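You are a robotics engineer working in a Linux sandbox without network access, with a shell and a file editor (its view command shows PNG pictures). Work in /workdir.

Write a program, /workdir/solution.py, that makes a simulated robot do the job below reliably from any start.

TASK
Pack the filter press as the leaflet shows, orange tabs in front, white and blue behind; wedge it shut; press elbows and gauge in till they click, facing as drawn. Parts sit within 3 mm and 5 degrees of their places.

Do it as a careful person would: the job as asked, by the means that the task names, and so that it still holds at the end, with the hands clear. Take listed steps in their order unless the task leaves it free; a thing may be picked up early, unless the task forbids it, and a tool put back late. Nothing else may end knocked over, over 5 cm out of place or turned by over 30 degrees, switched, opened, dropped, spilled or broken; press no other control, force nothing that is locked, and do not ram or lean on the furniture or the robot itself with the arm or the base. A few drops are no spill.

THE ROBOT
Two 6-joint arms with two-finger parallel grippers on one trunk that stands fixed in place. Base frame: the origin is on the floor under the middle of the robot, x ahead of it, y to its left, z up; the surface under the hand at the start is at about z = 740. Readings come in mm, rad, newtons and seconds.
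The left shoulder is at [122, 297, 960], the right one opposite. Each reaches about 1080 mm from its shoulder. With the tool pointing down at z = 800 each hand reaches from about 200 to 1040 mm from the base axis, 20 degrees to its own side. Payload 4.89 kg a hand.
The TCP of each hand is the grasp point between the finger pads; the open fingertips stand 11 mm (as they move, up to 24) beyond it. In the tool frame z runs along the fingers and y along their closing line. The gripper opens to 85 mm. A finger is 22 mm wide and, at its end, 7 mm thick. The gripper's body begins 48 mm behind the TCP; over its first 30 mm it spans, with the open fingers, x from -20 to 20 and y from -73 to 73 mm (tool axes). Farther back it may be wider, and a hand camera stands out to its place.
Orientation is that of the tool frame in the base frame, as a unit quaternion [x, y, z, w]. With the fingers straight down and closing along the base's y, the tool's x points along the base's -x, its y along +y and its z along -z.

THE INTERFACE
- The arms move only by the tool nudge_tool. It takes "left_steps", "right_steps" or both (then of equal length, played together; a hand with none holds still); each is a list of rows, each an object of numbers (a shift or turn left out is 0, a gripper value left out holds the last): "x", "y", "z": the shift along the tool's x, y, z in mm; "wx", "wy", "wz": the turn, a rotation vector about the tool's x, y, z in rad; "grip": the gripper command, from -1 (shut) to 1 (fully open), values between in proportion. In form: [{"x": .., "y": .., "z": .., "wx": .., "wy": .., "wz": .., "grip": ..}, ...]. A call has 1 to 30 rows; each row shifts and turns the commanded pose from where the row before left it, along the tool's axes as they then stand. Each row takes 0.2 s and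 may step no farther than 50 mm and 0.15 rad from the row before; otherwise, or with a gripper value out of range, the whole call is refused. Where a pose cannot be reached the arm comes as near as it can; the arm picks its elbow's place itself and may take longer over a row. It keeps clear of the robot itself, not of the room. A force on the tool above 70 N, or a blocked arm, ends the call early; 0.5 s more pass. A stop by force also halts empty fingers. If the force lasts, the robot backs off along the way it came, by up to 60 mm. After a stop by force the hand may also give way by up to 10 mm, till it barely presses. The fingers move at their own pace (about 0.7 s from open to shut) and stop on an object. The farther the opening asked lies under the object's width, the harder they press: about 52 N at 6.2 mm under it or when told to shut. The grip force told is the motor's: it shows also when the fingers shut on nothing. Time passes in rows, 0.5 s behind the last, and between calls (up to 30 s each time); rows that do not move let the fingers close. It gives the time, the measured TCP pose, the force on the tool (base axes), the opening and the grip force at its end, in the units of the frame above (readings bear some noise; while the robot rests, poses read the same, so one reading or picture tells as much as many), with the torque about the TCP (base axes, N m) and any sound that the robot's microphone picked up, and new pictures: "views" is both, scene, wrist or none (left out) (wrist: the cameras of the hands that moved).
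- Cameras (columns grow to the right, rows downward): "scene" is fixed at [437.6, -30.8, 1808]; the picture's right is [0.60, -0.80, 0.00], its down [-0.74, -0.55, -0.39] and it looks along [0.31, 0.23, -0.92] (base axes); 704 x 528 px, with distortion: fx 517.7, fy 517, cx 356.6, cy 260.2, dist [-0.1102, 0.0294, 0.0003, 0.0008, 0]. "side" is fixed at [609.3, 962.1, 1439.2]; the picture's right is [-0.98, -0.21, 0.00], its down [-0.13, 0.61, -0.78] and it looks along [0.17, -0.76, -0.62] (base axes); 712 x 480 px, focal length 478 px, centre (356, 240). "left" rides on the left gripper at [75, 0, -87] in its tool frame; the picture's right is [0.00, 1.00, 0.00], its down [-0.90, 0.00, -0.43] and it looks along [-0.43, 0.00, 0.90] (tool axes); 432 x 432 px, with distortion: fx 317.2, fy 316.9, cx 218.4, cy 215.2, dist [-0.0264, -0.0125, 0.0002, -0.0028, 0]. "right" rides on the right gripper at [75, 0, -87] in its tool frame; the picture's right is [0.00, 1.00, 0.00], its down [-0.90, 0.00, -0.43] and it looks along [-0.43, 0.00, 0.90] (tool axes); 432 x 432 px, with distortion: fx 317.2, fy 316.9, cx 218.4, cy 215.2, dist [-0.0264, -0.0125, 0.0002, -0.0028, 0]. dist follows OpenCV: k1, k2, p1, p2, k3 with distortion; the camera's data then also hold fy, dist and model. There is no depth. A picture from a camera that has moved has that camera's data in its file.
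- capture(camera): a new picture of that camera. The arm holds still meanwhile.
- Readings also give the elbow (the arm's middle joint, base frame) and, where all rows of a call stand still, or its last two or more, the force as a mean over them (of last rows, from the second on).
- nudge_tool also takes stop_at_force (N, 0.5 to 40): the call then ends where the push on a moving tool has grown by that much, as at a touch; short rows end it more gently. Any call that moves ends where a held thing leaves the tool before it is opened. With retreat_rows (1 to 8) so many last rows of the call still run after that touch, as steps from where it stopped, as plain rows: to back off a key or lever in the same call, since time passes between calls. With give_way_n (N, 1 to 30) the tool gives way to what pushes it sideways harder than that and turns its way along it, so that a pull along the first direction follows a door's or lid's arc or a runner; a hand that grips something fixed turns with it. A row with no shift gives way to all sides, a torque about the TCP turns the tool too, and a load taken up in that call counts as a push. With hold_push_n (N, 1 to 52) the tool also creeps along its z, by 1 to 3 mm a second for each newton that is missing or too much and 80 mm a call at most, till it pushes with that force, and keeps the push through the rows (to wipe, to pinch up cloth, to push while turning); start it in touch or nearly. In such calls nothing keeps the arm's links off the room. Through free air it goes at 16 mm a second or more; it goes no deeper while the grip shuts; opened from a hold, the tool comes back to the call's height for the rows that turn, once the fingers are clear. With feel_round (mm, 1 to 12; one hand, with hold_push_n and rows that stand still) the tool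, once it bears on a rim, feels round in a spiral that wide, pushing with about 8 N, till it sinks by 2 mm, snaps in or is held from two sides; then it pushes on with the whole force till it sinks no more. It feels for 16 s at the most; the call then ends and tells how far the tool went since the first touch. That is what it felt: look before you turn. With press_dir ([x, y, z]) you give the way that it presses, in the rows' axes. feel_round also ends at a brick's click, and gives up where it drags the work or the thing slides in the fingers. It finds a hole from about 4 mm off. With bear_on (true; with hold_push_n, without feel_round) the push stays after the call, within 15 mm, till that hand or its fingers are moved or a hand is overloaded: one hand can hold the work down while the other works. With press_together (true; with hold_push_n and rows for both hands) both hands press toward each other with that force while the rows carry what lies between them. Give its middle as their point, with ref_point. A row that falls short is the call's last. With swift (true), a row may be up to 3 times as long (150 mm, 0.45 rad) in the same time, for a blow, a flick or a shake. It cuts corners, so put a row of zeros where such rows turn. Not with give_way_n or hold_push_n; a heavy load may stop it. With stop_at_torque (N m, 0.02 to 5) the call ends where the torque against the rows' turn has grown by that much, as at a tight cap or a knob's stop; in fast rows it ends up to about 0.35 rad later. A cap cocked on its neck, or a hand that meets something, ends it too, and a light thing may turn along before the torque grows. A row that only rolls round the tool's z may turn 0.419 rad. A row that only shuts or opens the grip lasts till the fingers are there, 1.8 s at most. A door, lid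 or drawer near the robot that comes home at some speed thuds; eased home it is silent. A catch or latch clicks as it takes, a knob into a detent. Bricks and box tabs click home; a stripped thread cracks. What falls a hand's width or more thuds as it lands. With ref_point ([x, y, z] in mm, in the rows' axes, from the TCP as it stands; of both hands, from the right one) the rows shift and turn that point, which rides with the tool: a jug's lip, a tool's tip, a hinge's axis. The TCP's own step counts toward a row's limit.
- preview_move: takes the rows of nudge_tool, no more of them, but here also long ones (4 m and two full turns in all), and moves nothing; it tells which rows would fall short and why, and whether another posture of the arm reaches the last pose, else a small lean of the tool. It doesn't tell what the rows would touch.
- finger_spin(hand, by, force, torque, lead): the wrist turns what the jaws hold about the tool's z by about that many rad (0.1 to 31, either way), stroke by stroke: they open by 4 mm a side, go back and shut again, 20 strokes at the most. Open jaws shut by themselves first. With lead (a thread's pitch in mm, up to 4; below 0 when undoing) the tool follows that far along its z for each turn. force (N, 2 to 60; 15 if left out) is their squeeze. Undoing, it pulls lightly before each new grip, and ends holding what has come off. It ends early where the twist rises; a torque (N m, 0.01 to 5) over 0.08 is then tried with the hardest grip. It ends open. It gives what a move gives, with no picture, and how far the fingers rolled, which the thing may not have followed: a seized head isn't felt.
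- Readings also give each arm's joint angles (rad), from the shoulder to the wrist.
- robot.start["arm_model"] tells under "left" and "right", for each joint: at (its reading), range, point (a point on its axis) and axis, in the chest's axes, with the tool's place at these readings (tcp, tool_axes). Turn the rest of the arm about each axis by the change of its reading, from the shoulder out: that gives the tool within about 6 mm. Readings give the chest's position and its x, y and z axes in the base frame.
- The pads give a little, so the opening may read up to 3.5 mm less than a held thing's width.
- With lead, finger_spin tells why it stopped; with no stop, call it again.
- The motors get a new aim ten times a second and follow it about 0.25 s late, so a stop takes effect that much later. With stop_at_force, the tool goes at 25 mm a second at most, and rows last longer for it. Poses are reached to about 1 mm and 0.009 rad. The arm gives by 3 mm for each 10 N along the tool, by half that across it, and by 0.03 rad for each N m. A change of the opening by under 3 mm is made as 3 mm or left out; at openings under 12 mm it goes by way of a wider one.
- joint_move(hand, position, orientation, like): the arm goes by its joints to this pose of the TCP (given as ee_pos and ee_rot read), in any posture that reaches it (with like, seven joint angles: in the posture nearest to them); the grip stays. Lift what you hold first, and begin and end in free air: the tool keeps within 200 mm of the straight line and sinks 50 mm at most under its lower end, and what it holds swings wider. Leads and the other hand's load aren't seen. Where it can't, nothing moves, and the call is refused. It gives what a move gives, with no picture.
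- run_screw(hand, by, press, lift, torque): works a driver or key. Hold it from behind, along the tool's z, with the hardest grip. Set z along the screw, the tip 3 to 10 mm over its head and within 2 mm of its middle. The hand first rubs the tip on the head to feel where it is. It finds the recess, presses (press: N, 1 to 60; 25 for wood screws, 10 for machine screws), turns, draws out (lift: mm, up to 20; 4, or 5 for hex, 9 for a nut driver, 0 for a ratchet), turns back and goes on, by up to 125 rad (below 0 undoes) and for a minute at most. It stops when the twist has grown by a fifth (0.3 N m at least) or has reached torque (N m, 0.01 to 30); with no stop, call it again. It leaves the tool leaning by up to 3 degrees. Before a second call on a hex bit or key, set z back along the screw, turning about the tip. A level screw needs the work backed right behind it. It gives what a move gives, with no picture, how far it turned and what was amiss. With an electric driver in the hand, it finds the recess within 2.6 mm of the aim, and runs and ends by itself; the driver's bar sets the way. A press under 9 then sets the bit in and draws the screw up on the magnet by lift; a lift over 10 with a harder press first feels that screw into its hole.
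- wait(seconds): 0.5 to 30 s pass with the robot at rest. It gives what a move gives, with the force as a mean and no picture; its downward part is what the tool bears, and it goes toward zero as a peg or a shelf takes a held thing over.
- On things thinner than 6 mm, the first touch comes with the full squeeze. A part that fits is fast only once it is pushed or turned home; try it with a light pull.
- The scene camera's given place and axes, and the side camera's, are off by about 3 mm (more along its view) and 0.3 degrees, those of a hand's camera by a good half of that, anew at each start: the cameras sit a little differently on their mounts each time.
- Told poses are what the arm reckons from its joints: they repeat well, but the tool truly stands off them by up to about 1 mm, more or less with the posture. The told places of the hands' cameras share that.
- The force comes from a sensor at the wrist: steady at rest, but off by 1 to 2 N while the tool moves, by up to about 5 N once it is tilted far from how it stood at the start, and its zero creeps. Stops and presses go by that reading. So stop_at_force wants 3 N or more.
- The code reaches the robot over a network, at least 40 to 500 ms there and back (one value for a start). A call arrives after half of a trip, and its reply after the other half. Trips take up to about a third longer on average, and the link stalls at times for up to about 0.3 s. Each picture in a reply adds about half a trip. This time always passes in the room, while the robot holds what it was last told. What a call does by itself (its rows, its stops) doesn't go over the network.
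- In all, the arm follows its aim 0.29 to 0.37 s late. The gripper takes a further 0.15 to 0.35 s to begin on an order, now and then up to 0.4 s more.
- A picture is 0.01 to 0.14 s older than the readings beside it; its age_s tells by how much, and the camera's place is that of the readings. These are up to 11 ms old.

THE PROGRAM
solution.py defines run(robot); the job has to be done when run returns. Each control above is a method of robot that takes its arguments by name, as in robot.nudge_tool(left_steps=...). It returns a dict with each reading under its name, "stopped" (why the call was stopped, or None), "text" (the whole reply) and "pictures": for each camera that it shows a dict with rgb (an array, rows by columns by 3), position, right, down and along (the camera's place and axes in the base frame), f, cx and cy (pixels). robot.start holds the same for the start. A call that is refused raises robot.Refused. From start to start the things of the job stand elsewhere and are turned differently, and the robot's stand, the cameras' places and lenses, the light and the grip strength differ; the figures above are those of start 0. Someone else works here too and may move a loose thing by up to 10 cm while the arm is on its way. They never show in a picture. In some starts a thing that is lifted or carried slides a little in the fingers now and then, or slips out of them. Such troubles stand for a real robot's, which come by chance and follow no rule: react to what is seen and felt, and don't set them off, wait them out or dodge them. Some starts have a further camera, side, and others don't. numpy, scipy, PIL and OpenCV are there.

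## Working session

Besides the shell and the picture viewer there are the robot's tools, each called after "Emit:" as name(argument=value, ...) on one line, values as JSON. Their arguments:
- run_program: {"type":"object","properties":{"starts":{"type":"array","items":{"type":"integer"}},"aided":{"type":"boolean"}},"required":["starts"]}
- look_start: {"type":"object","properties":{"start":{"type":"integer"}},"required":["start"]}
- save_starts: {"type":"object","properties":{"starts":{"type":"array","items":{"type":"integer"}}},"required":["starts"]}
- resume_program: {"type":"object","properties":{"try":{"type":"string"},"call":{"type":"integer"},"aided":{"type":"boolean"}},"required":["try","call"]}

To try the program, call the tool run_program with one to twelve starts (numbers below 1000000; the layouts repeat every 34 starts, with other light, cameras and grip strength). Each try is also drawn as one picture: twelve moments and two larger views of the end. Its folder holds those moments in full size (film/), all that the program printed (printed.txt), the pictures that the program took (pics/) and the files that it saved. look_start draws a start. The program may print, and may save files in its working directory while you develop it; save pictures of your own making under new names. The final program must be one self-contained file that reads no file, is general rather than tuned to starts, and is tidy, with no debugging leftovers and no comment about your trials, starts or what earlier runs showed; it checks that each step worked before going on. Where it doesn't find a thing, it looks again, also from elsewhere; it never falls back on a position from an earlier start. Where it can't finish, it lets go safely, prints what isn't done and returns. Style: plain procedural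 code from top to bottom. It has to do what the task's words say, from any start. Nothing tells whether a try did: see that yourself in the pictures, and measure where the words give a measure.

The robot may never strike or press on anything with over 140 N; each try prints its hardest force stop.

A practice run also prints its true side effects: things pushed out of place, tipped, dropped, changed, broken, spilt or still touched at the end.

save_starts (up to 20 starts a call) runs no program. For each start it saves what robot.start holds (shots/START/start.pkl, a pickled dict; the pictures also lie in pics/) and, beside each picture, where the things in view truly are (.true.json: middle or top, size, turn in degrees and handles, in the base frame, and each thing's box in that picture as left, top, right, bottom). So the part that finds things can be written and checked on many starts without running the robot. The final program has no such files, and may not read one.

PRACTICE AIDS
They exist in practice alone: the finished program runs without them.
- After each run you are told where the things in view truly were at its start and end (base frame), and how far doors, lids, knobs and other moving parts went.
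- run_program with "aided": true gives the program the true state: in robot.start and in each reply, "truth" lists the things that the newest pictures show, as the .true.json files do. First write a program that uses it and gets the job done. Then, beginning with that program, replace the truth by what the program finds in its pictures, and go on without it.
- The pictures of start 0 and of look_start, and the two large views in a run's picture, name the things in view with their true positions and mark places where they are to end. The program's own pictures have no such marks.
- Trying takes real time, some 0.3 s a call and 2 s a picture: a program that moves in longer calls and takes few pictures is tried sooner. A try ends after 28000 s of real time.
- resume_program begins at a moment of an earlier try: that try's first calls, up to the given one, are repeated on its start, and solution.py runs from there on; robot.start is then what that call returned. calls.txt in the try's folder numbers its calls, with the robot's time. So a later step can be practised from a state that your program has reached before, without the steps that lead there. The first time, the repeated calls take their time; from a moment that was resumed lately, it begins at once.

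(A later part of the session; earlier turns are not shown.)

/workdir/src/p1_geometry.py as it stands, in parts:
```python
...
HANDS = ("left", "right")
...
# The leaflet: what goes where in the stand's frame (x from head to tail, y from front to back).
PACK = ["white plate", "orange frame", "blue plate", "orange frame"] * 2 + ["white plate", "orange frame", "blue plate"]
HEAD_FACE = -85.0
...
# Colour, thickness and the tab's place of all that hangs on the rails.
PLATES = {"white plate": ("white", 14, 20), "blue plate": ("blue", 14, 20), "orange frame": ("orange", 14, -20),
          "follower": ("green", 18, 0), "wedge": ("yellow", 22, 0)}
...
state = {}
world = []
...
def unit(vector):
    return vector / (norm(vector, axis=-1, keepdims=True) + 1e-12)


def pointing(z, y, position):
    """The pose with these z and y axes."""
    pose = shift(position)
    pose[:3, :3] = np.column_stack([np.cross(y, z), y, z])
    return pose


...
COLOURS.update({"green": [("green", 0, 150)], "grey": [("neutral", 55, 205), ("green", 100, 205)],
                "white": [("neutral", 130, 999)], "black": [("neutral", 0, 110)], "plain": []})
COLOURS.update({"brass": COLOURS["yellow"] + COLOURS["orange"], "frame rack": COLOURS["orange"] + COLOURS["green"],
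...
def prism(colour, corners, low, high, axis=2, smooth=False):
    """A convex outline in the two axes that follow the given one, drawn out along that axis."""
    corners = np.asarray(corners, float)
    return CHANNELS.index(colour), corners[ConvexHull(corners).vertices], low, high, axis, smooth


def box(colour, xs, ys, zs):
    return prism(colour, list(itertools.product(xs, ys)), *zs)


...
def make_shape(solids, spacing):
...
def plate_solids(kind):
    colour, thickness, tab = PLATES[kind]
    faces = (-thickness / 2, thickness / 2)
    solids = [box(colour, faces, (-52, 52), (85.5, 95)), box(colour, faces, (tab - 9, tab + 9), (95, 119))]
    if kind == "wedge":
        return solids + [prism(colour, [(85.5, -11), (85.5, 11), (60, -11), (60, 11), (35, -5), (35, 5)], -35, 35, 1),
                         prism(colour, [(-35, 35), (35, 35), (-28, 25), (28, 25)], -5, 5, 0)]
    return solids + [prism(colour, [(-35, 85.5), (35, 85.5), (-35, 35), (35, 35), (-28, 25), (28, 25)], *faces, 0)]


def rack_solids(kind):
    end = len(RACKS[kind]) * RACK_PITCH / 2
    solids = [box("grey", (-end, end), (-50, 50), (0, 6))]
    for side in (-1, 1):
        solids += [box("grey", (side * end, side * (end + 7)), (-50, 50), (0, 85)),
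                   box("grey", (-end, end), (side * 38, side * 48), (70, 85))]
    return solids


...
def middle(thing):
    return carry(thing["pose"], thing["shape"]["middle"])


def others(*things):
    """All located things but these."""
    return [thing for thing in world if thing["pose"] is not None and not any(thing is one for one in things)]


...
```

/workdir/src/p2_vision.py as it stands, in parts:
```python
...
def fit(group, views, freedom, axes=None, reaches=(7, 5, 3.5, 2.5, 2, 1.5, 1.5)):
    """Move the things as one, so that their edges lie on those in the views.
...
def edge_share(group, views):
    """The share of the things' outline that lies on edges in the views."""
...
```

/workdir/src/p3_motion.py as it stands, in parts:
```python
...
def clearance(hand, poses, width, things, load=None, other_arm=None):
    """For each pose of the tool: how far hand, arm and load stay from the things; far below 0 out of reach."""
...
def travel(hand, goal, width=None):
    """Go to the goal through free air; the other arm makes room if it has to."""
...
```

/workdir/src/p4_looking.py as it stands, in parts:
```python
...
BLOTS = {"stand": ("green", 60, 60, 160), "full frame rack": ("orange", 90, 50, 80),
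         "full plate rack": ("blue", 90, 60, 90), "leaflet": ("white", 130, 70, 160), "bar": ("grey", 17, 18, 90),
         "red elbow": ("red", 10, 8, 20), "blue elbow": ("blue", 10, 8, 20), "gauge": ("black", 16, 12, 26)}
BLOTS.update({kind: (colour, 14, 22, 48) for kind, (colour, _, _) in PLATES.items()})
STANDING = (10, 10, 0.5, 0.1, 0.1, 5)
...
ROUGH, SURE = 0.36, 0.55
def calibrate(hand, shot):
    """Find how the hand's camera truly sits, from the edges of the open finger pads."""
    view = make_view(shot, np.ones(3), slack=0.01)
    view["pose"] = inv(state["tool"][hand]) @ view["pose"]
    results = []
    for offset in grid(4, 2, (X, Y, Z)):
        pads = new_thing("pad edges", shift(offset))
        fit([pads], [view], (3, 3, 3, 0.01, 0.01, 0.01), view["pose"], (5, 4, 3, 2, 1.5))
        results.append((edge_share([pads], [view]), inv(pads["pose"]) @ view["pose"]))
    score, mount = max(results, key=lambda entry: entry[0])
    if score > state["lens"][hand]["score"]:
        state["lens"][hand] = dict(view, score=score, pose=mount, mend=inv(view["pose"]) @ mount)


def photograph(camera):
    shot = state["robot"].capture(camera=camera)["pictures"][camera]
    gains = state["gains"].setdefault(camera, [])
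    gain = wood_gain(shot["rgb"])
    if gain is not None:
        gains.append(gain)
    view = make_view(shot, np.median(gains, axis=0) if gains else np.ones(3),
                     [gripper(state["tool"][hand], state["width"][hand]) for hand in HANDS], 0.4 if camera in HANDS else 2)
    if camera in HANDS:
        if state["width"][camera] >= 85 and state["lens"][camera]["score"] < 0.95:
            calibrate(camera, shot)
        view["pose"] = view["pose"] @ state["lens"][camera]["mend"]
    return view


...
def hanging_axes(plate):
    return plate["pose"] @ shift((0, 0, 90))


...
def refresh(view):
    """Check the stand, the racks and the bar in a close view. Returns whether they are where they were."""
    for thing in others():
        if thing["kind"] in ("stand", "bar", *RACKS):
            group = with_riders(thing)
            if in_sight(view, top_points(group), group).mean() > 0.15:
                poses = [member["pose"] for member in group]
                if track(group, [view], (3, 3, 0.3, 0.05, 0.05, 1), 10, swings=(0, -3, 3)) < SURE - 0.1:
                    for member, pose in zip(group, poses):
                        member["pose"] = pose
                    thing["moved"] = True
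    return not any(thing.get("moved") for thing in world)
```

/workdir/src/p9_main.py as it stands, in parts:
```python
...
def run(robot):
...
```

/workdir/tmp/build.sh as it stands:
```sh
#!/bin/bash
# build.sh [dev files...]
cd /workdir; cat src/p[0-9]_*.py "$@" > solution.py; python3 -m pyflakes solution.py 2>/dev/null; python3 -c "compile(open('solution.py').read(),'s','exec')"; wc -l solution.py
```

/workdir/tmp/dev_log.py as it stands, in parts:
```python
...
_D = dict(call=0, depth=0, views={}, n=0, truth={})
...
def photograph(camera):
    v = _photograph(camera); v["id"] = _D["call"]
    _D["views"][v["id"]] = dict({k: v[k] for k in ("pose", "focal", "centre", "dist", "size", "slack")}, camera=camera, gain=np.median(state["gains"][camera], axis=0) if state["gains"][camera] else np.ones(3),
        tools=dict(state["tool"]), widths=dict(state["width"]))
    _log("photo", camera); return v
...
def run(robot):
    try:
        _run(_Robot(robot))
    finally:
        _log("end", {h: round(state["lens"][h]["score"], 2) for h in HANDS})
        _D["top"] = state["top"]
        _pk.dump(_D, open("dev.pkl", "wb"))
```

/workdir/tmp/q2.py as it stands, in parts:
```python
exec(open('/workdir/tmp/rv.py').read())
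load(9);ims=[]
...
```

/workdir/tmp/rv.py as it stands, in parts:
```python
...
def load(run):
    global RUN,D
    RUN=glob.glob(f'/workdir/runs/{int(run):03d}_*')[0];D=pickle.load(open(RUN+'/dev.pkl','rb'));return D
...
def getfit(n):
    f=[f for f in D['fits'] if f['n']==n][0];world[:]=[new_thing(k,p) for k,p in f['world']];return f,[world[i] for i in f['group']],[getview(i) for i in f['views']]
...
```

View /workdir/tmp/a.png

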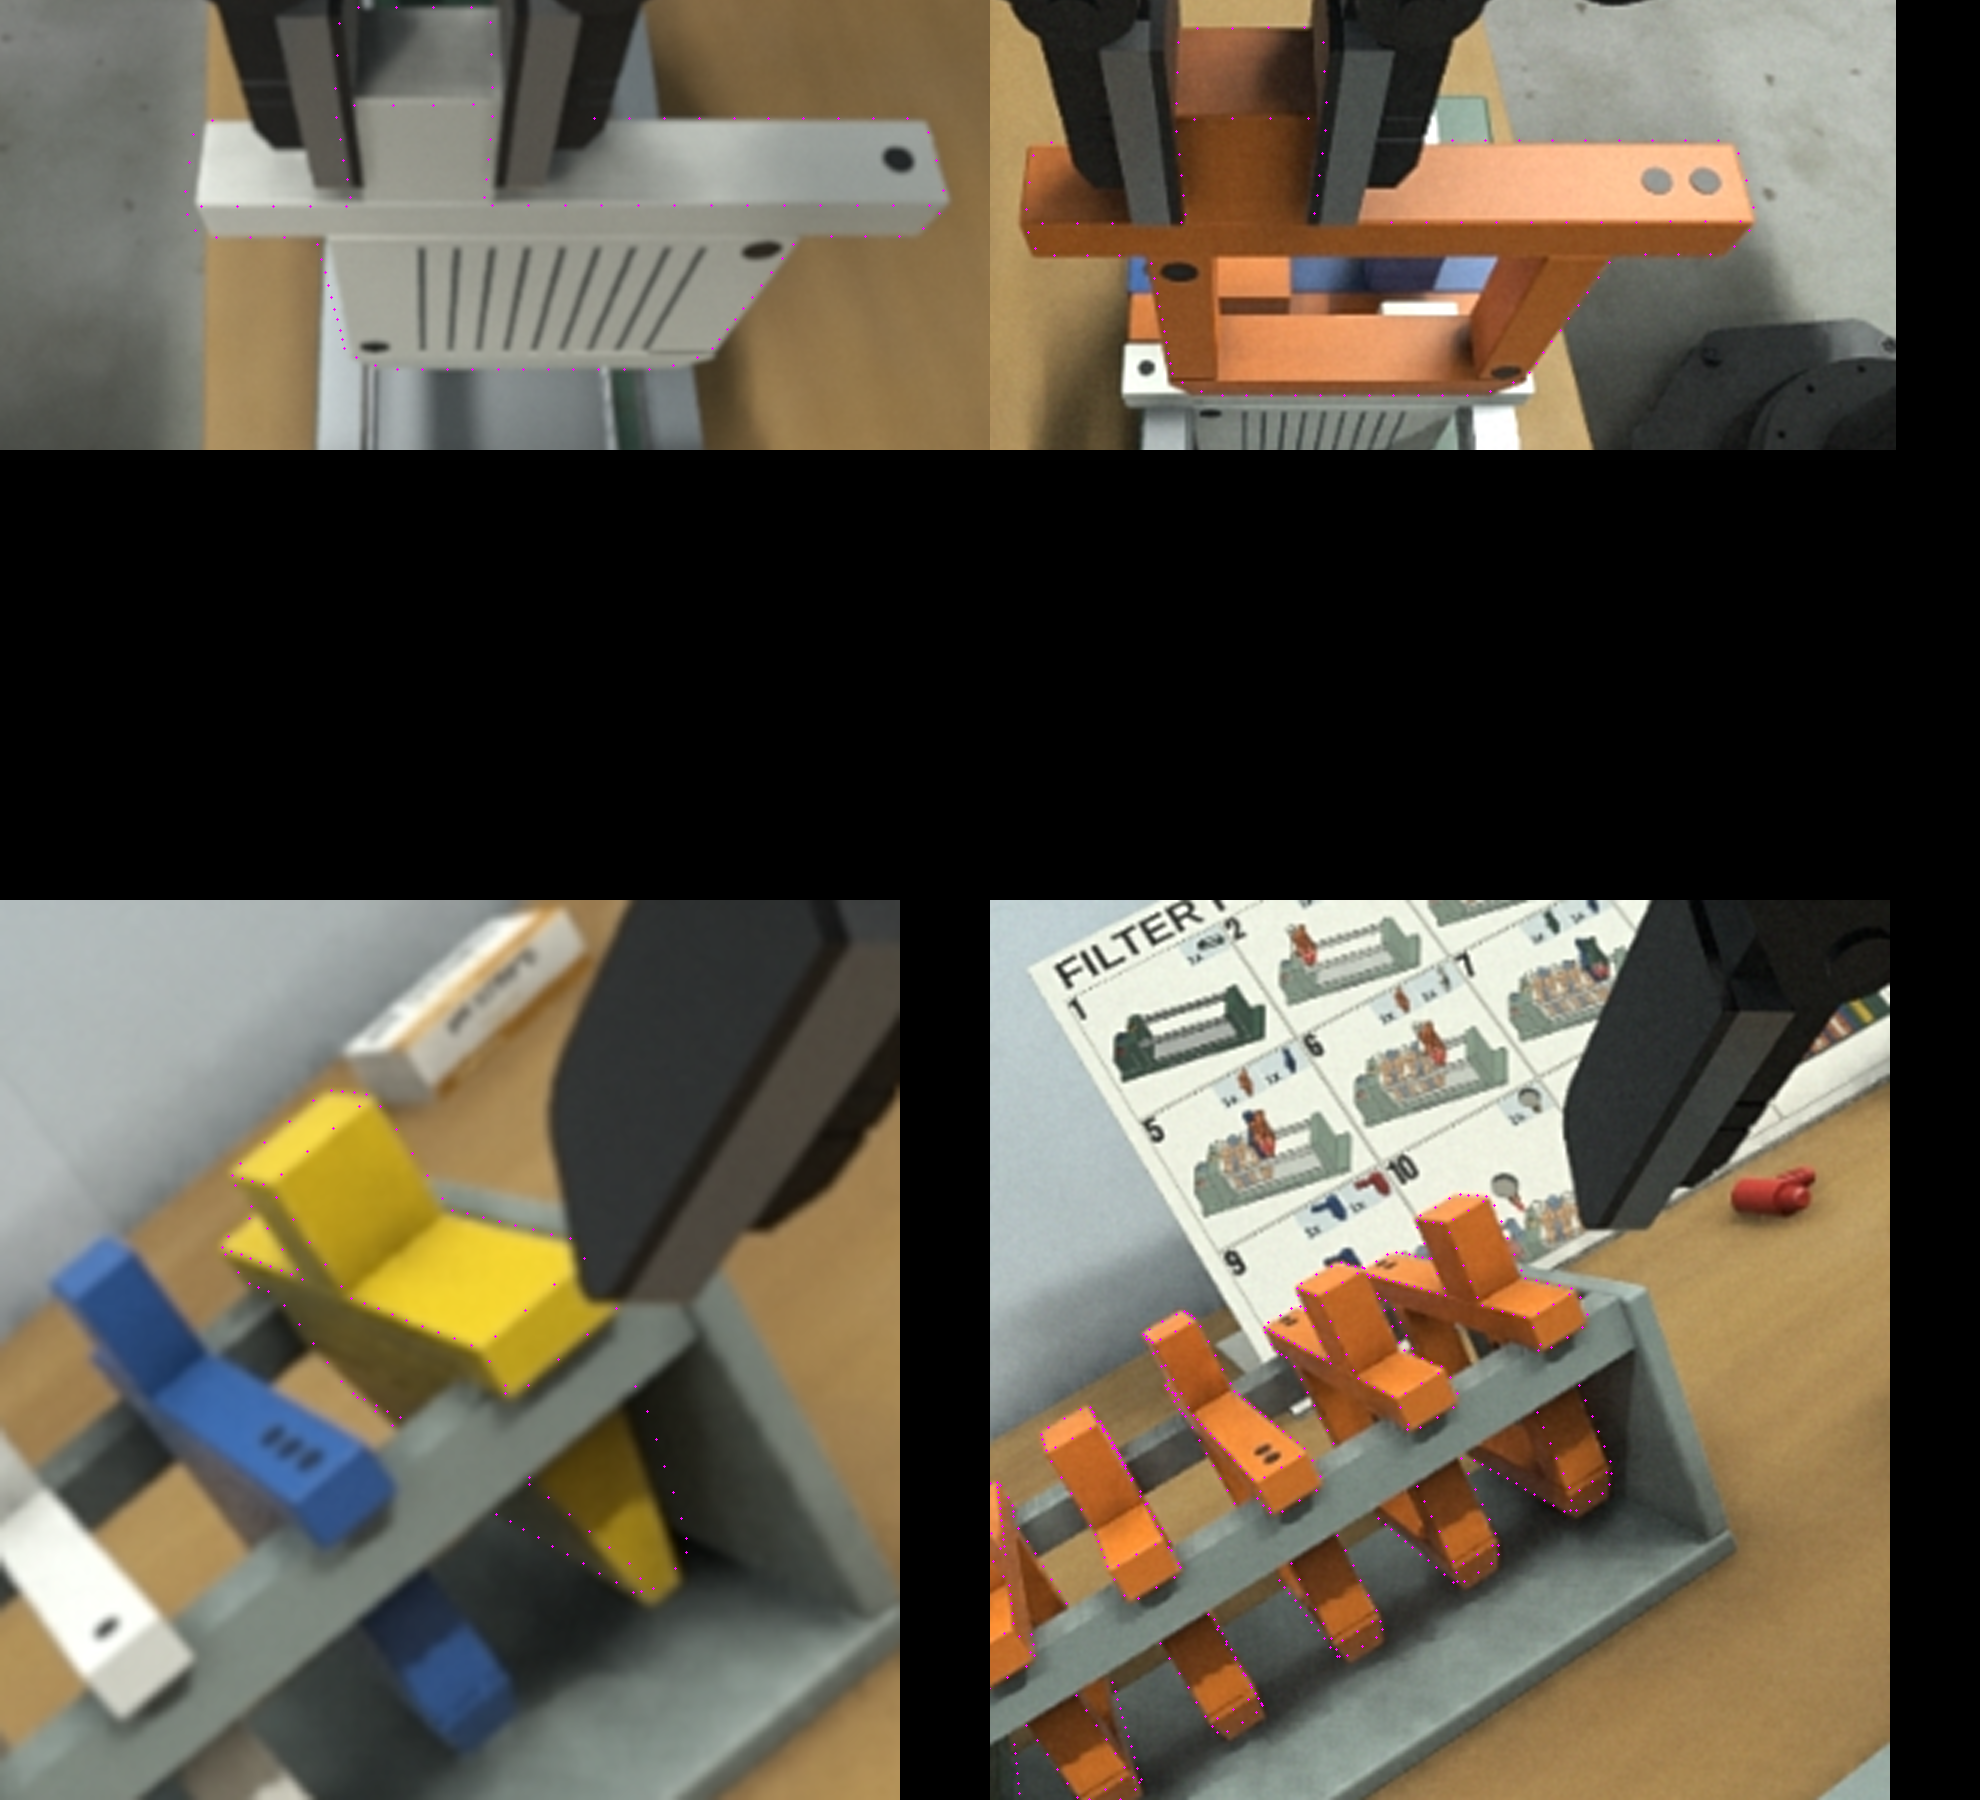

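```bash
cd /workdir && python3 - <<'EOF'
p='src/p4_looking.py';s=open(p).read()
s=s.replace('''dict(view, score=score, pose=mount, mend=inv(view["pose"]) @ mount)''','''dict(view, score=score, pose=mount)''')
s=s.replace('''view["pose"] = view["pose"] @ state["lens"][camera]["mend"]''','''view["pose"] = state["tool"][camera] @ state["lens"][camera]["pose"]''')
open(p,'w').write(s)
EOF
cat > tmp/q3.py <<'EOF'
exec(open('/workdir/tmp/rv.py').read())
load(9)
f,g,vs=getfit(48);P=g[0]['pose'];res=[]
for v in vs: v['pose']=v['tools']['right']@pointing(unit(np.array([-.4309,0,.9024])),np.array([-.9024,0,-.4309]),(72.65,-.5,-87))
fit([t for t in world if t['kind'] in('plate rack','white plate','blue plate','wedge')][::-1],vs,(3,3,1,.1,.1,1));P=g[0]['pose']
for top in (85.4,78,70,62):
  for bot in (20,23,25,28,31):
    for w in (2,3,4,5,6):
      for yb in (28,31,35):
        g[0]['shape']=make_shape(plate_solids('wedge')[:2]+[prism('yellow',[(85.5,-11),(85.5,11),(top,-11),(top,11),(bot,-w),(bot,w)],-yb,yb,1)],3);g[0]['pose']=P
        fit(g,vs,(1,1,.3,.1,.1,.5),hanging_axes(g[0]),(2,1.5));res.append((round(edge_share(g,vs),3),top,bot,w,yb))
print(sorted(res)[::-1][:10])
EOF
python3 tmp/q3.py
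```

```text
[(np.float64(0.824), 62, 28, 2, 31), (np.float64(0.82), 62, 31, 2, 31), (np.float64(0.816), 70, 31, 2, 35), (np.float64(0.816), 62, 31, 3, 31), (np.float64(0.813), 78, 31, 2, 35), (np.float64(0.812), 70, 31, 3, 31), (np.float64(0.809), 70, 28, 2, 31), (np.float64(0.801), 85.4, 28, 2, 35), (np.float64(0.801), 70, 31, 3, 35), (np.float64(0.8), 62, 31, 3, 35)]
```

```bash
cd /workdir && python3 - <<'EOF'
p='src/p1_geometry.py';s=open(p).read()
a=s.index('    if kind == "wedge":\n        return solids +');b=s.index('def rack_solids')
s=s[:a]+'''    if kind == "wedge":
        return solids + [prism(colour, [(85.5, -11), (85.5, 11), (72, -11), (72, 11), (26, -3), (26, 3)], -35, 35, 1)]
    foot = [(-35, 35), (35, 35), (-28, 25), (28, 25)]
    if kind == "orange frame":
        return solids + [prism(colour, foot, *faces, 0), *(box(colour, faces, ys, (35, 85.5)) for ys in ((-35, -25), (25, 35)))]
    return solids + [prism(colour, foot + [(-35, 85.5), (35, 85.5)], *faces, 0)]


'''+s[b:]
s=s.replace('"white plate": ("white", 14, 20)','"white plate": ("pale", 14, 20)')
s=s.replace('''"white": [("neutral", 130, 999)], "black"''','''"white": [("neutral", 130, 999)], "pale": [("neutral", 75, 999)], "black"''')
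open(p,'w').write(s)
p='src/p4_looking.py';s=open(p).read()
s=s.replace('''BLOTS.update({kind: (colour, 14, 22, 48)''','''BLOTS.update({kind: (colour.replace("pale", "white"), 14, 22, 48)''')
s=s.replace('''swings=(0, -3, 3)) < SURE - 0.1:''','''swings=(0, -3, 3)) < 0.25:''')
open(p,'w').write(s)
EOF
tmp/build.sh tmp/dev_log.py
```

```text
1618 solution.py
```

Emit:
run_program(starts=[0], aided=true)

```text
start 0: the program ran to its end; ended at 893 s after 314 calls; force stops 0; side effects: none; picture: runs/010_start0/film.png
truly, at the start (base frame, mm): filter press stand middle [650.0, 129.0, 793.0], turned 85.0 degrees; white filter plate middle [855.0, -152.0, 812.0], turned -91.0 degrees; orange cake frame middle [789.0, 396.0, 812.0], turned -92.0 degrees; blue wash plate middle [855.0, -190.0, 812.0], turned -91.0 degrees; orange cake frame middle [790.0, 434.0, 812.0], turned -92.0 degrees; white filter plate middle [856.0, -114.0, 812.0], turned 89.0 degrees; orange cake frame middle [791.0, 472.0, 812.0], turned 88.0 degrees; blue wash plate middle [857.0, -76.0, 812.0], turned -91.0 degrees; orange cake frame middle [793.0, 510.0, 812.0], turned -92.0 degrees; white filter plate middle [858.0, 0.0, 812.0], turned -91.0 degrees; orange cake frame middle [794.0, 548.0, 812.0], turned -92.0 degrees; blue wash plate middle [858.0, -38.0, 812.0], turned -91.0 degrees; press follower middle [795.0, 586.0, 812.0], turned -92.0 degrees; closing wedge middle [854.0, -228.0, 812.0], turned -91.0 degrees; red feed elbow middle [895.0, 173.0, 747.0], turned 86.0 degrees; blue filtrate elbow middle [659.0, 549.0, 747.0], turned 77.0 degrees
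truly, at the end (base frame, mm): filter press stand middle [650.0, 129.0, 793.0], turned 85.0 degrees; white filter plate middle [649.0, 107.0, 812.0], turned 85.0 degrees; orange cake frame middle [651.0, 149.0, 812.0], turned 85.0 degrees; blue wash plate middle [646.0, 79.0, 812.0], turned 85.0 degrees; orange cake frame middle [649.0, 121.0, 812.0], turned 85.0 degrees; white filter plate middle [644.0, 51.0, 812.0], turned 85.0 degrees; orange cake frame middle [654.0, 177.0, 812.0], turned 85.0 degrees; blue wash plate middle [651.0, 135.0, 812.0], turned 85.0 degrees; orange cake frame middle [647.0, 93.0, 812.0], turned 85.0 degrees; white filter plate middle [652.0, 163.0, 812.0], turned 85.0 degrees; orange cake frame middle [645.0, 65.0, 812.0], turned 85.0 degrees; blue wash plate middle [655.0, 191.0, 812.0], turned 85.0 degrees; press follower middle [657.0, 206.0, 812.0], turned 85.0 degrees; closing wedge middle [659.0, 227.0, 812.0], turned 85.0 degrees; red feed elbow middle [664.0, -21.0, 820.0], turned 85.0 degrees; blue filtrate elbow middle [612.0, -16.0, 820.0], turned 85.0 degrees
white plate right 0.92 0.3 0.2 
orange frame left 0.78 0.3 1.0 
blue plate right 0.8 0.2 0.3 
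orange frame left 0.76 0.4 0.4 
white plate right 0.91 0.8 0.1 
orange frame left 0.8 0.4 0.8 
blue plate right 0.9 0.5 0.3 
orange frame left 0.74 0.3 0.2 
white plate left 0.9 0.7 0.2 
orange frame left 0.87 0.1 0.4 
blue plate left 0.85 0.3 0.2 
follower left 0.72 0.4 0.8 
wedge right 0.96 0.3 0.1 
red elbow right 0.85 0.6 0.5 True
blue elbow right 0.8 1.0 0.3 True
gauge right 0.73 0.6 1.0 True
```

View /workdir/runs/010_start0/film.png

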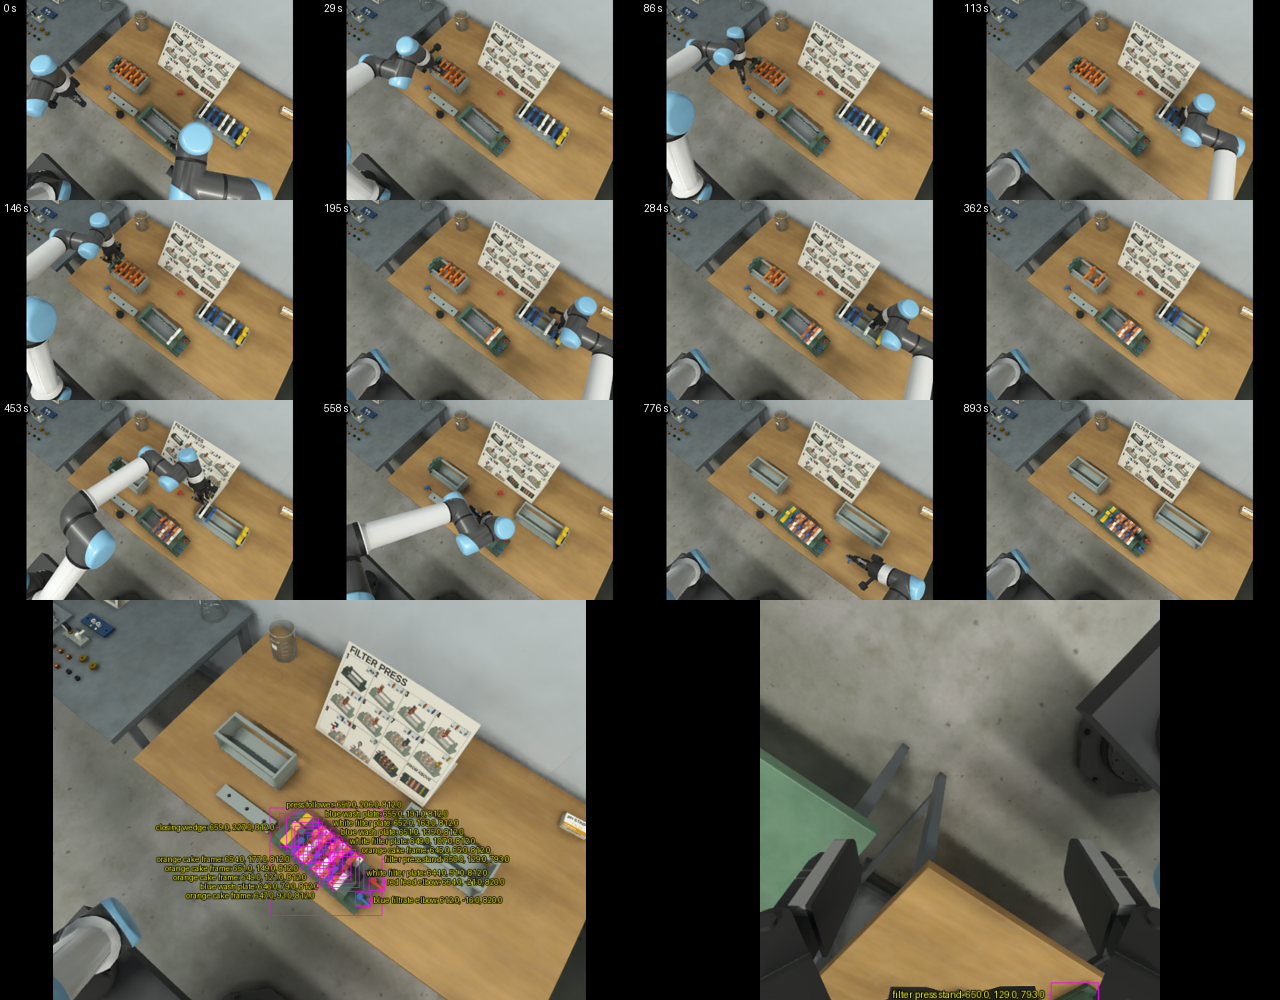

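```bash
cd /workdir; n=$(grep -n "install wedge" runs/010_start0/log.txt | cut -d: -f1); tail -n +$n runs/010_start0/log.txt | cut -c1-330 | grep -v "track \(bar\|frame rack\|plate rack\)\|park\|photo" | sed -n '14,75p'
```

```text
[217   621s   28c]    > right 26  [657.7, 226.4, 972.7] F [0.3, -0.2, -2.1] w 18.0
[218   627s   28c]   #185 track wedge [v218] 0.83 moved [0.4, -0.4, -0.1] [-0.2, 0.5, 0.1] -> [657.8, 225.7, 849.0] yaw 85.3 z [-0.0, 0.01, 1.0]
[218   627s   28c]   #186 track stand [v218] 0.84 moved [-0.8, -0.4, 0.0] [-0.0, -0.0, 0.2] -> [650.5, 127.7, 739.5] yaw 85.3 z [0.0, 0.0, 1.0]
[219   627s   28c]    > right 2  [658.5, 225.6, 973.3] F [0.0, 0.4, -2.4] w 18.0
[219   629s   28c]   lower right [658.5, 225.9, 735.5] yaw 85.3 z [0.0, 0.0, 1.0] 25
[220   629s   28c]     > right 23 {'stop_at_force': 25} [659.1, 226.0, 863.2] F [0.6, 0.7, 7.5] w 18.0
[220   635s   28c]   let_go right
[221   635s   28c]     > right 1  [658.8, 226.1, 863.2] F [0.3, 0.3, -0.6] w 31.2
[222   637s   28c]     > right 13 {'stop_at_force': 15} [657.7, 213.9, 922.6] F [0.2, 0.1, -1.0] w 31.2
[222   641s   28c]  is_seated right wedge [98.5,0,0]
[223   641s   28c]   #187 track stand [v223] 0.85 moved [0.4, 0.3, -0.0] [-0.0, 0.0, -0.1] -> [650.2, 128.1, 739.5] yaw 85.2 z [0.0, 0.0, 1.0]
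[223   641s   28c]   #189 track wedge [v223] 0.96 moved [0.0, -0.3, -0.1] [0.0, -0.0, 0.1] -> [658.7, 226.3, 739.4] yaw 85.3 z [0.0, 0.0, 1.0]
[223   641s   28c]   = True
[223   641s   28c] install red elbow [-137,-26,71]
[223   641s   28c]  pick_to_seat [red elbow] [664.7, -10.5, 810.5] yaw 85.2 z [0.0, 0.0, 1.0]
[223   641s   30c]   = [left,red elbow,grasp(w17 o30 c0.4)]
[223   641s   30c]  take left red elbow grasp(w17 o30 c0.4)
[224   641s   30c]     > right 26  [280.8, -682.2, 1107.4] F [0.0, 0.5, -0.3] w 31.2
[225   650s   30c]    > left 22  [885.8, 186.2, 831.8] F [0.9, -0.5, -0.7] w 31.2
[226   655s   30c]   #190 track red elbow [v226] 0.91 moved [-0.3, 0.0, 0.1] [-0.0, -0.1, -0.3] -> [887.0, 183.5, 748.1] yaw 86.1 z [1.0, -0.07, 0.0]
[226   655s   30c]   close_on left red elbow grasp(w17 o30 c0.4)
[227   655s   30c]     > left 2  [884.5, 184.3, 815.5] F [0.5, -0.4, 0.1] w 31.2
[228   657s   30c]     > left 10 {'stop_at_force': 7} [884.4, 184.0, 765.5] F [1.3, -0.7, 0.1] w 31.2
[229   660s   30c]     > left 1  [884.4, 184.1, 765.4] F [1.2, -0.8, -0.3] w 16.8
[230   662s   30c]    > left 9 {'stop_at_force': 15} [884.1, 184.3, 810.3] F [0.7, -1.0, -1.0] w 16.8
[231   664s   30c]   #191 track red elbow [v231] 0.7 moved [0.4, -0.2, 0.6] [2.6, -0.3, -0.4] -> [887.3, 184.1, 793.2] yaw 85.8 z [1.0, -0.07, -0.04]
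[231   664s   30c]  hand_over left red elbow [664.7, -10.5, 810.5] yaw 85.2 z [0.0, 0.0, 1.0]
[232   664s   31c]    > left 21  [651.1, -102.6, 895.1] F [2.5, 1.6, -0.2] w 16.3
[233   670s   31c]    > right 18  [652.3, -190.4, 956.5] F [-0.1, 2.3, -2.9] w 31.2
[235   675s   31c]   #192 track red elbow [v234,v235] 0.81 moved [-0.5, 0.3, -0.3] [-1.3, -1.2, 0.6] -> [650.9, -116.9, 885.7] yaw 5.2 z [-0.02, -0.71, 0.7]
[235   675s   31c]   close_on right red elbow grasp(w16.8 o29.8 c0.0)
[236   675s   31c]     > right 2  [649.6, -178.0, 945.8] F [0.3, 2.0, -2.6] w 31.2
[237   677s   31c]     > right 11 {'stop_at_force': 7} [650.0, -143.3, 911.6] F [-0.2, 2.5, -2.5] w 31.2
[238   680s   31c]     > right 1  [650.1, -143.3, 911.7] F [-0.4, 2.4, -2.5] w 17.2
[238   682s   31c]   let_go left
[239   682s   31c]     > left 1  [651.1, -102.5, 895.2] F [2.1, 1.3, -0.6] w 29.5
[240   683s   31c]     > left 14 {'stop_at_force': 15} [651.1, -56.0, 939.8] F [1.9, 0.9, -0.7] w 29.5
[242   687s   31c]   #193 track red elbow [v241,v242] 0.77 moved [0.2, -0.1, -0.0] [-1.1, 1.1, 0.7] -> [650.9, -116.8, 885.3] yaw 6.5 z [-0.0, -0.7, 0.72]
[242   687s   31c]   = True
[242   687s   31c]  press_in right red elbow [-137,-26,71]
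[243   687s   31c]     > left 23  [279.8, 681.0, 1112.0] F [1.0, -1.0, -0.9] w 29.5
[244   694s   31c]    > right 14  [664.6, -11.8, 873.9] F [0.1, -0.6, -0.3] w 16.8
[245   697s   31c]   #194 track red elbow [v245] 0.76 moved [0.2, -0.1, -0.8] [-0.1, 0.2, 0.3] -> [664.1, -10.6, 835.8] yaw 85.4 z [0.0, -0.0, 1.0]
[246   697s   31c]    > right 2  [664.6, -11.9, 873.9] F [0.1, -0.3, -0.4] w 16.8
[247   699s   31c]    > right 13 {'stop_at_force': 4} [665.6, -11.5, 849.7] F [0.7, -0.1, 0.1] w 16.8
[248   703s   31c]    > right 3 {'hold_push_n': 52, 'feel_round': 4} [664.8, -11.5, 834.9] F [-2.2, -2.5, 4.8] w 16.8 the right tool went since the first touch: [-0.7, 0.0, -14.9] heard: snap stopped in row 3 (right hand): it sank and bears again, or is held from two sides; the commanded pose is now the measured one
[248   714s   31c]   let_go right
[249   714s   31c]     > right 1  [664.8, -11.6, 835.0] F [0.1, -0.1, -0.1] w 30.4
[250   716s   31c]     > right 13 {'stop_at_force': 15} [665.5, -14.8, 898.6] F [0.4, 0.4, -0.7] w 30.4
[250   720s   31c]  is_seated right red elbow [-137,-26,71]
[251   720s   31c]   #195 track stand [v251] 0.83 moved [-0.2, 0.3, -0.1] [0.0, 0.0, 0.3] -> [649.9, 127.9, 739.4] yaw 85.5 z [0.0, 0.0, 1.0]
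[251   720s   31c]   look pts 190 [red elbow]
[252   720s   32c]     > right 18  [712.7, -17.7, 923.2] F [0.0, 1.0, -0.9] w 84.8
[253   725s   32c]   #196 track red elbow [v251,v253] 0.85 moved [0.0, 0.2, 0.6] [-0.5, -0.2, 0.1] -> [664.8, -10.6, 811.0] yaw 85.5 z [-0.01, -0.0, 1.0]
[253   725s   32c]   = True
[253   725s   32c] install blue elbow [-137,26,71]
[253   725s   32c]  pick_to_seat [blue elbow] [613.1, -6.6, 810.4] yaw 85.5 z [0.0, 0.0, 1.0]
[253   725s   33c]   = [left,blue elbow,grasp(w17 o30 c0.4)]
[253   725s   33c]  take left blue elbow grasp(w17 o30 c0.4)
[254   725s   33c]     > right 22  [279.9, -681.0, 1108.6] F [-0.1, -0.1, -0.2] w 84.8
[255   732s   33c]    > left 14  [648.5, 561.7, 830.4] F [0.6, -0.7, -0.6] w 29.5
[256   736s   33c]   #199 track blue elbow [v256] 0.86 moved [-0.2, 0.0, 0.1] [0.1, 0.0, -0.1] -> [652.2, 560.9, 748.0] yaw 77.2 z [0.97, -0.22, 0.01]
```

```bash
cd /workdir && n=$(grep -n "install blue elbow" runs/010_start0/log.txt | cut -d: -f1); tail -n +$n runs/010_start0/log.txt | cut -c1-260 | grep "#\|feel\|photo" | grep -v "track \(bar\|frame rack\|plate rack\|stand\)\|photo"; python3 - <<'EOF'
import pickle
D=pickle.load(open('/workdir/runs/010_start0/dev.pkl','rb'))
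import subprocess
ns=[str(f['n']) for f in D['fits'] if f['world'][f['group'][0]][0]=='gauge' and f['n']>100]+['192','194','196']
subprocess.run(['python3','tmp/rv.py','10',*ns])
EOF
```

```text
[256   736s   33c]   #199 track blue elbow [v256] 0.86 moved [-0.2, 0.0, 0.1] [0.1, 0.0, -0.1] -> [652.2, 560.9, 748.0] yaw 77.2 z [0.97, -0.22, 0.01]
[261   745s   33c]   #200 track blue elbow [v261] 0.65 moved [0.1, -0.3, 0.8] [2.2, 0.1, -0.0] -> [653.5, 560.8, 793.2] yaw 77.2 z [0.98, -0.22, -0.03]
[265   757s   34c]   #201 track blue elbow [v264,v265] 0.73 moved [-0.0, 0.9, -1.0] [-0.2, -1.0, 0.5] -> [650.0, -131.0, 884.1] yaw 5.6 z [-0.01, -0.72, 0.69]
[272   769s   35c]   #202 track blue elbow [v271,v272] 0.72 moved [-0.1, -0.0, -0.2] [-0.9, 1.0, 0.5] -> [649.5, -130.6, 883.9] yaw 6.7 z [0.0, -0.71, 0.71]
[275   780s   35c]   #203 track blue elbow [v275] 0.73 moved [0.1, -0.1, -0.3] [-0.0, 0.3, 0.4] -> [612.6, -7.0, 835.0] yaw 86.1 z [-0.0, 0.01, 1.0]
[278   785s   35c]    > right 3 {'hold_push_n': 52, 'feel_round': 4} [612.9, -7.3, 834.6] F [-3.4, -1.5, 4.1] w 16.8 the right tool went since the first touch: [-0.3, -0.1, -13.5] heard: snap stopped in row 3 (right hand): it sank and bears again, or is held f
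[283   808s   35c]   #205 track blue elbow [v281,v283] 0.8 moved [-0.2, 0.6, 0.8] [0.1, -0.3, 0.1] -> [612.7, -6.1, 811.4] yaw 85.6 z [0.0, -0.01, 1.0]
[286   818s   36c]   #207 track gauge [v286] 0.86 moved [0.5, 0.1, 0.4] [0.3, 0.9, 0.0] -> [587.4, 411.4, 748.6] yaw -10.9 z [-0.19, -0.98, -0.02]
[291   827s   36c]   #208 track gauge [v291] 0.82 moved [0.0, 0.2, 0.3] [0.9, 0.2, -0.1] -> [586.5, 411.4, 793.9] yaw -10.7 z [-0.19, -0.98, -0.03]
[295   838s   37c]   #209 track gauge [v294,v295] 0.8 moved [0.1, 0.6, 0.1] [-0.1, 0.3, 0.2] -> [638.8, -117.6, 871.1] yaw 0.3 z [0.01, -0.71, 0.7]
[302   851s   37c]   #210 track gauge [v301,v302] 0.84 moved [-0.1, -0.3, -0.2] [-0.5, -1.0, 0.8] -> [639.0, -117.7, 871.0] yaw 0.1 z [-0.01, -0.71, 0.7]
[305   861s   38c]   #211 track gauge [v305] 0.66 moved [-0.2, 0.0, -0.5] [0.4, 1.2, 0.3] -> [641.8, 30.9, 869.0] yaw 85.9 z [0.01, 0.03, 1.0]
[308   866s   38c]    > right 3 {'hold_push_n': 52, 'feel_round': 4} [642.1, 31.1, 899.6] F [-2.2, -2.2, 1.5] w 16.1 the right tool went since the first touch: [0.0, -0.7, -1.6] heard: snap stopped in row 3 (right hand): it sank and bears again, or is held fro
[313   887s   38c]   #215 track gauge [v311,v313] 0.73 moved [0.4, 0.1, -0.3] [0.2, 0.3, -1.0] -> [642.3, 31.5, 845.0] yaw 84.5 z [0.0, 0.01, 1.0]
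```

View /workdir/tmp/a.png

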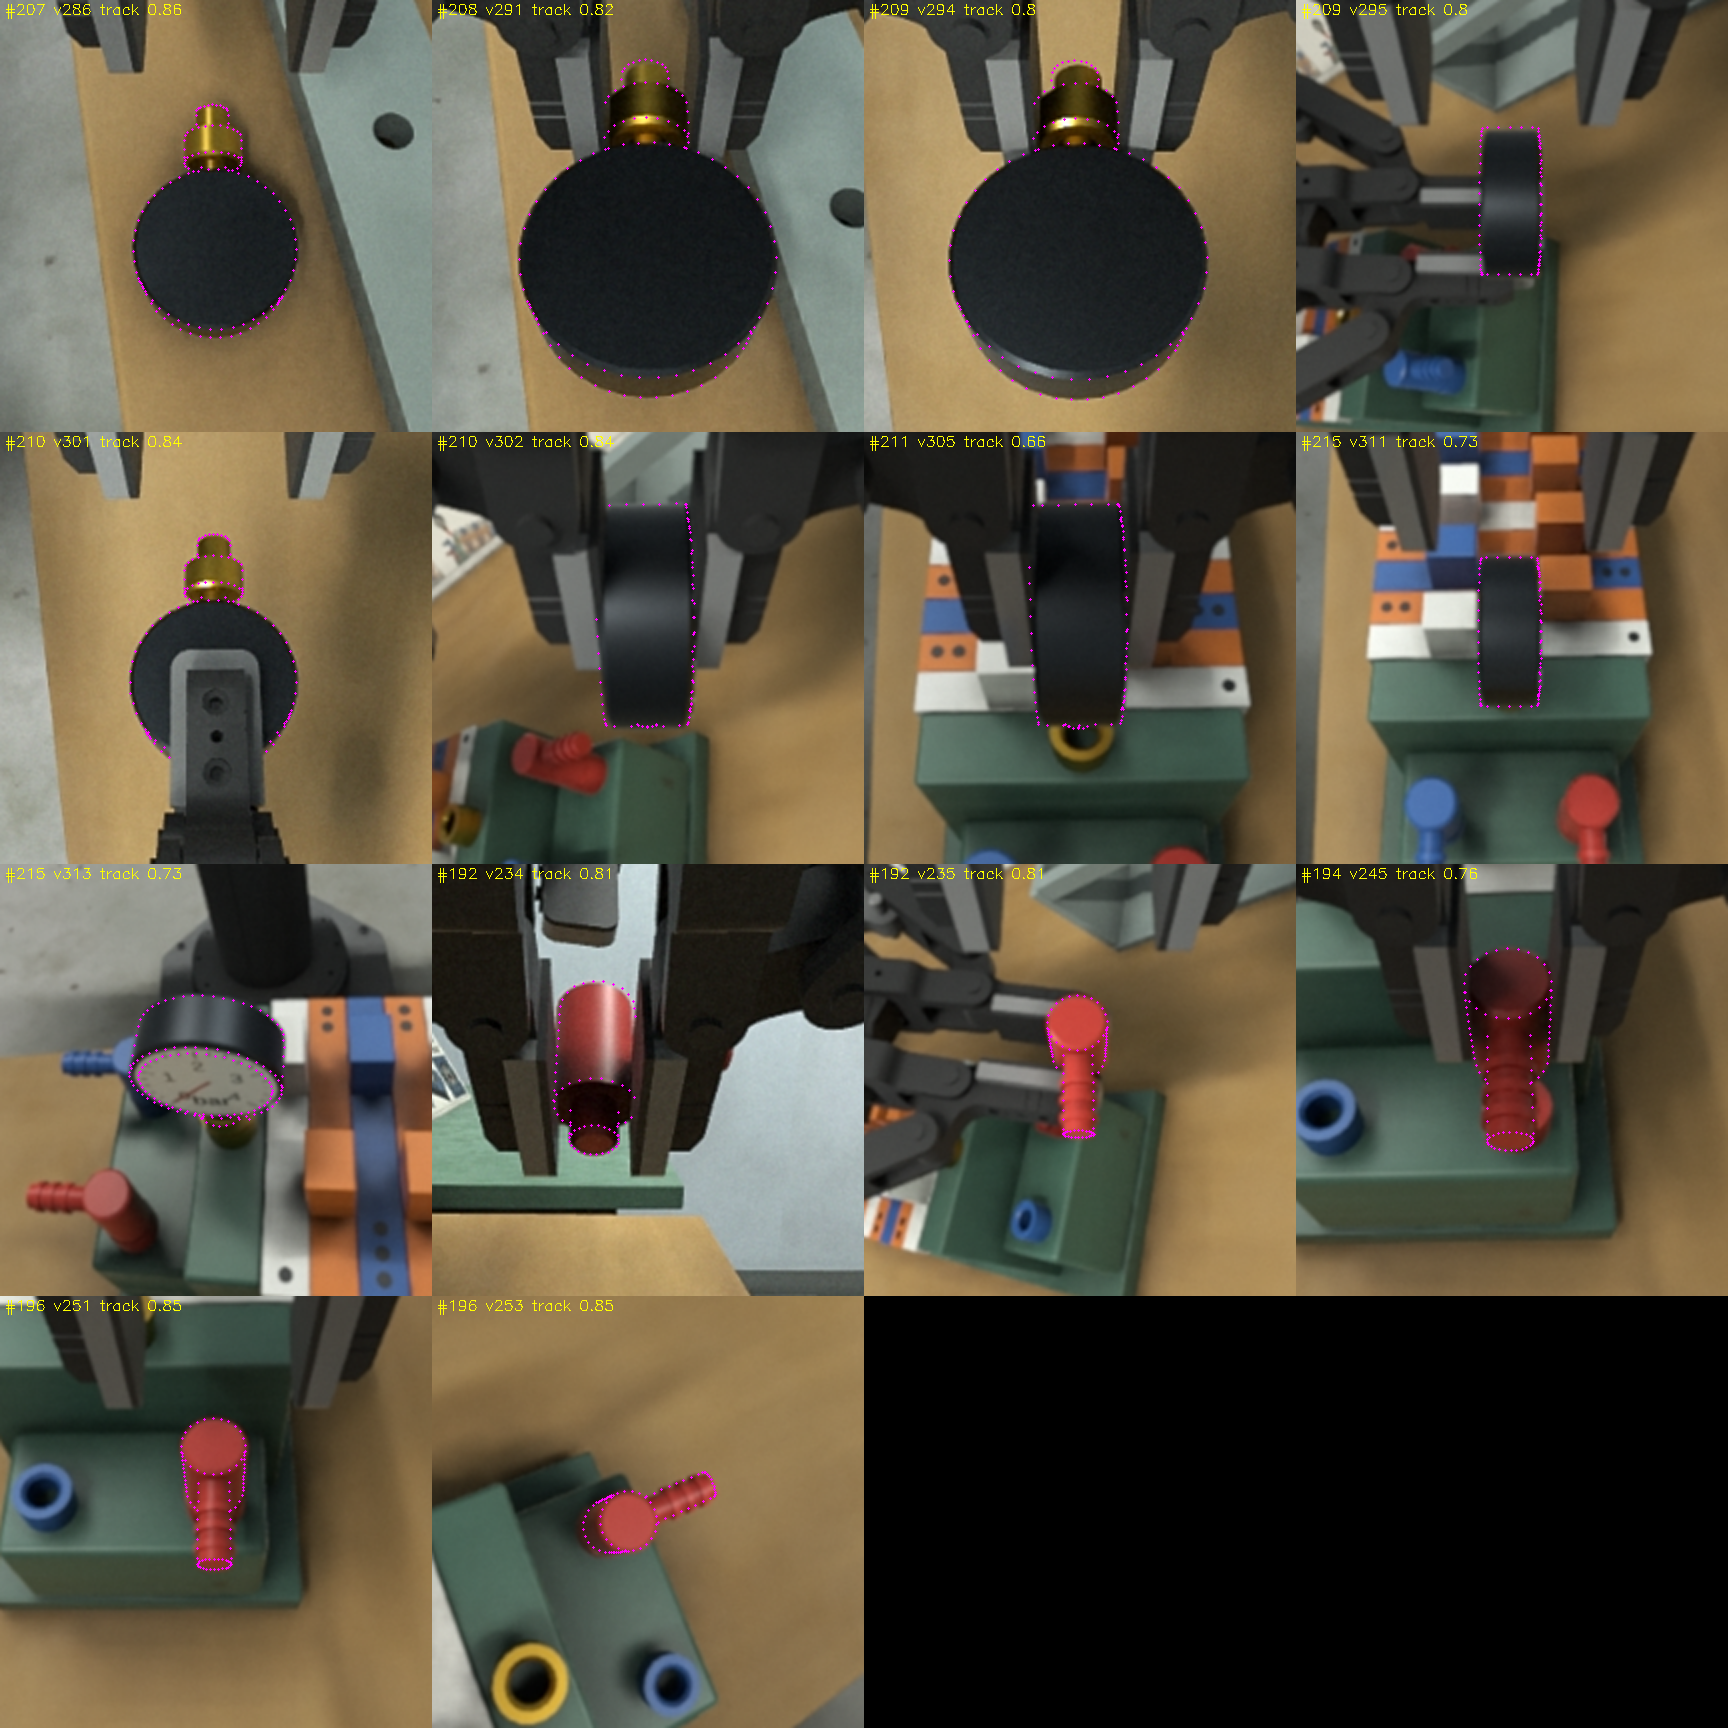

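```bash
cd /workdir && cat > tmp/dev_leaf.py <<'EOF'
_survey = survey
def survey():
    _survey()
    lf = world[1]
    if lf["pose"] is not None:
        for h in HANDS:
            for d in (330, 380):
                for x in (0, -100, 100):
                    n = lf["pose"][:3, :3] @ unit(np.array([0, 257.2, -148.5]))
                    n = n if n[2] < 0 else -n
                    n = unit(n + np.array([0, 0, -0.5]))
                    side = unit(np.cross(Z, n))
                    for sg in (1, -1):
                        cam = pointing(n, np.cross(n, side * sg), middle(lf) + side * x - n * d)
                        tool = cam @ inv(state["lens"][h]["pose"])
                        if clearance(h, [tool], 85, others())[0] > 15:
                            try:
                                travel(h, tool, 85); v = photograph(h); _D["leaf"] = (v["id"], lf["pose"]); return
                            except NoWay: pass
EOF
sed -i 's/    print(part\["kind"\], hand, round(score, 2).*/    state.setdefault("report", []).append((part["kind"], hand, round(score, 2), round(distance, 1), round(degrees, 1), part.get("clicked", "")))/' src/p9_main.py
python3 - <<'EOF'
p='/workdir/tmp/dev_log.py';s=open(p).read()
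s=s.replace('''        _D["top"] = state["top"]''','''        _D["top"] = state["top"]
        print(" ".join(f"{k[0]}{h[0]}:{s:.2f}/{d}/{a}{'' if c == '' else '+' if c else '-'}" for k, h, s, d, a, c in state.get("report", [])))''')
open(p,'w').write(s)
EOF
tmp/build.sh tmp/dev_log.py tmp/dev_leaf.py
```

```text
1638 solution.py
```

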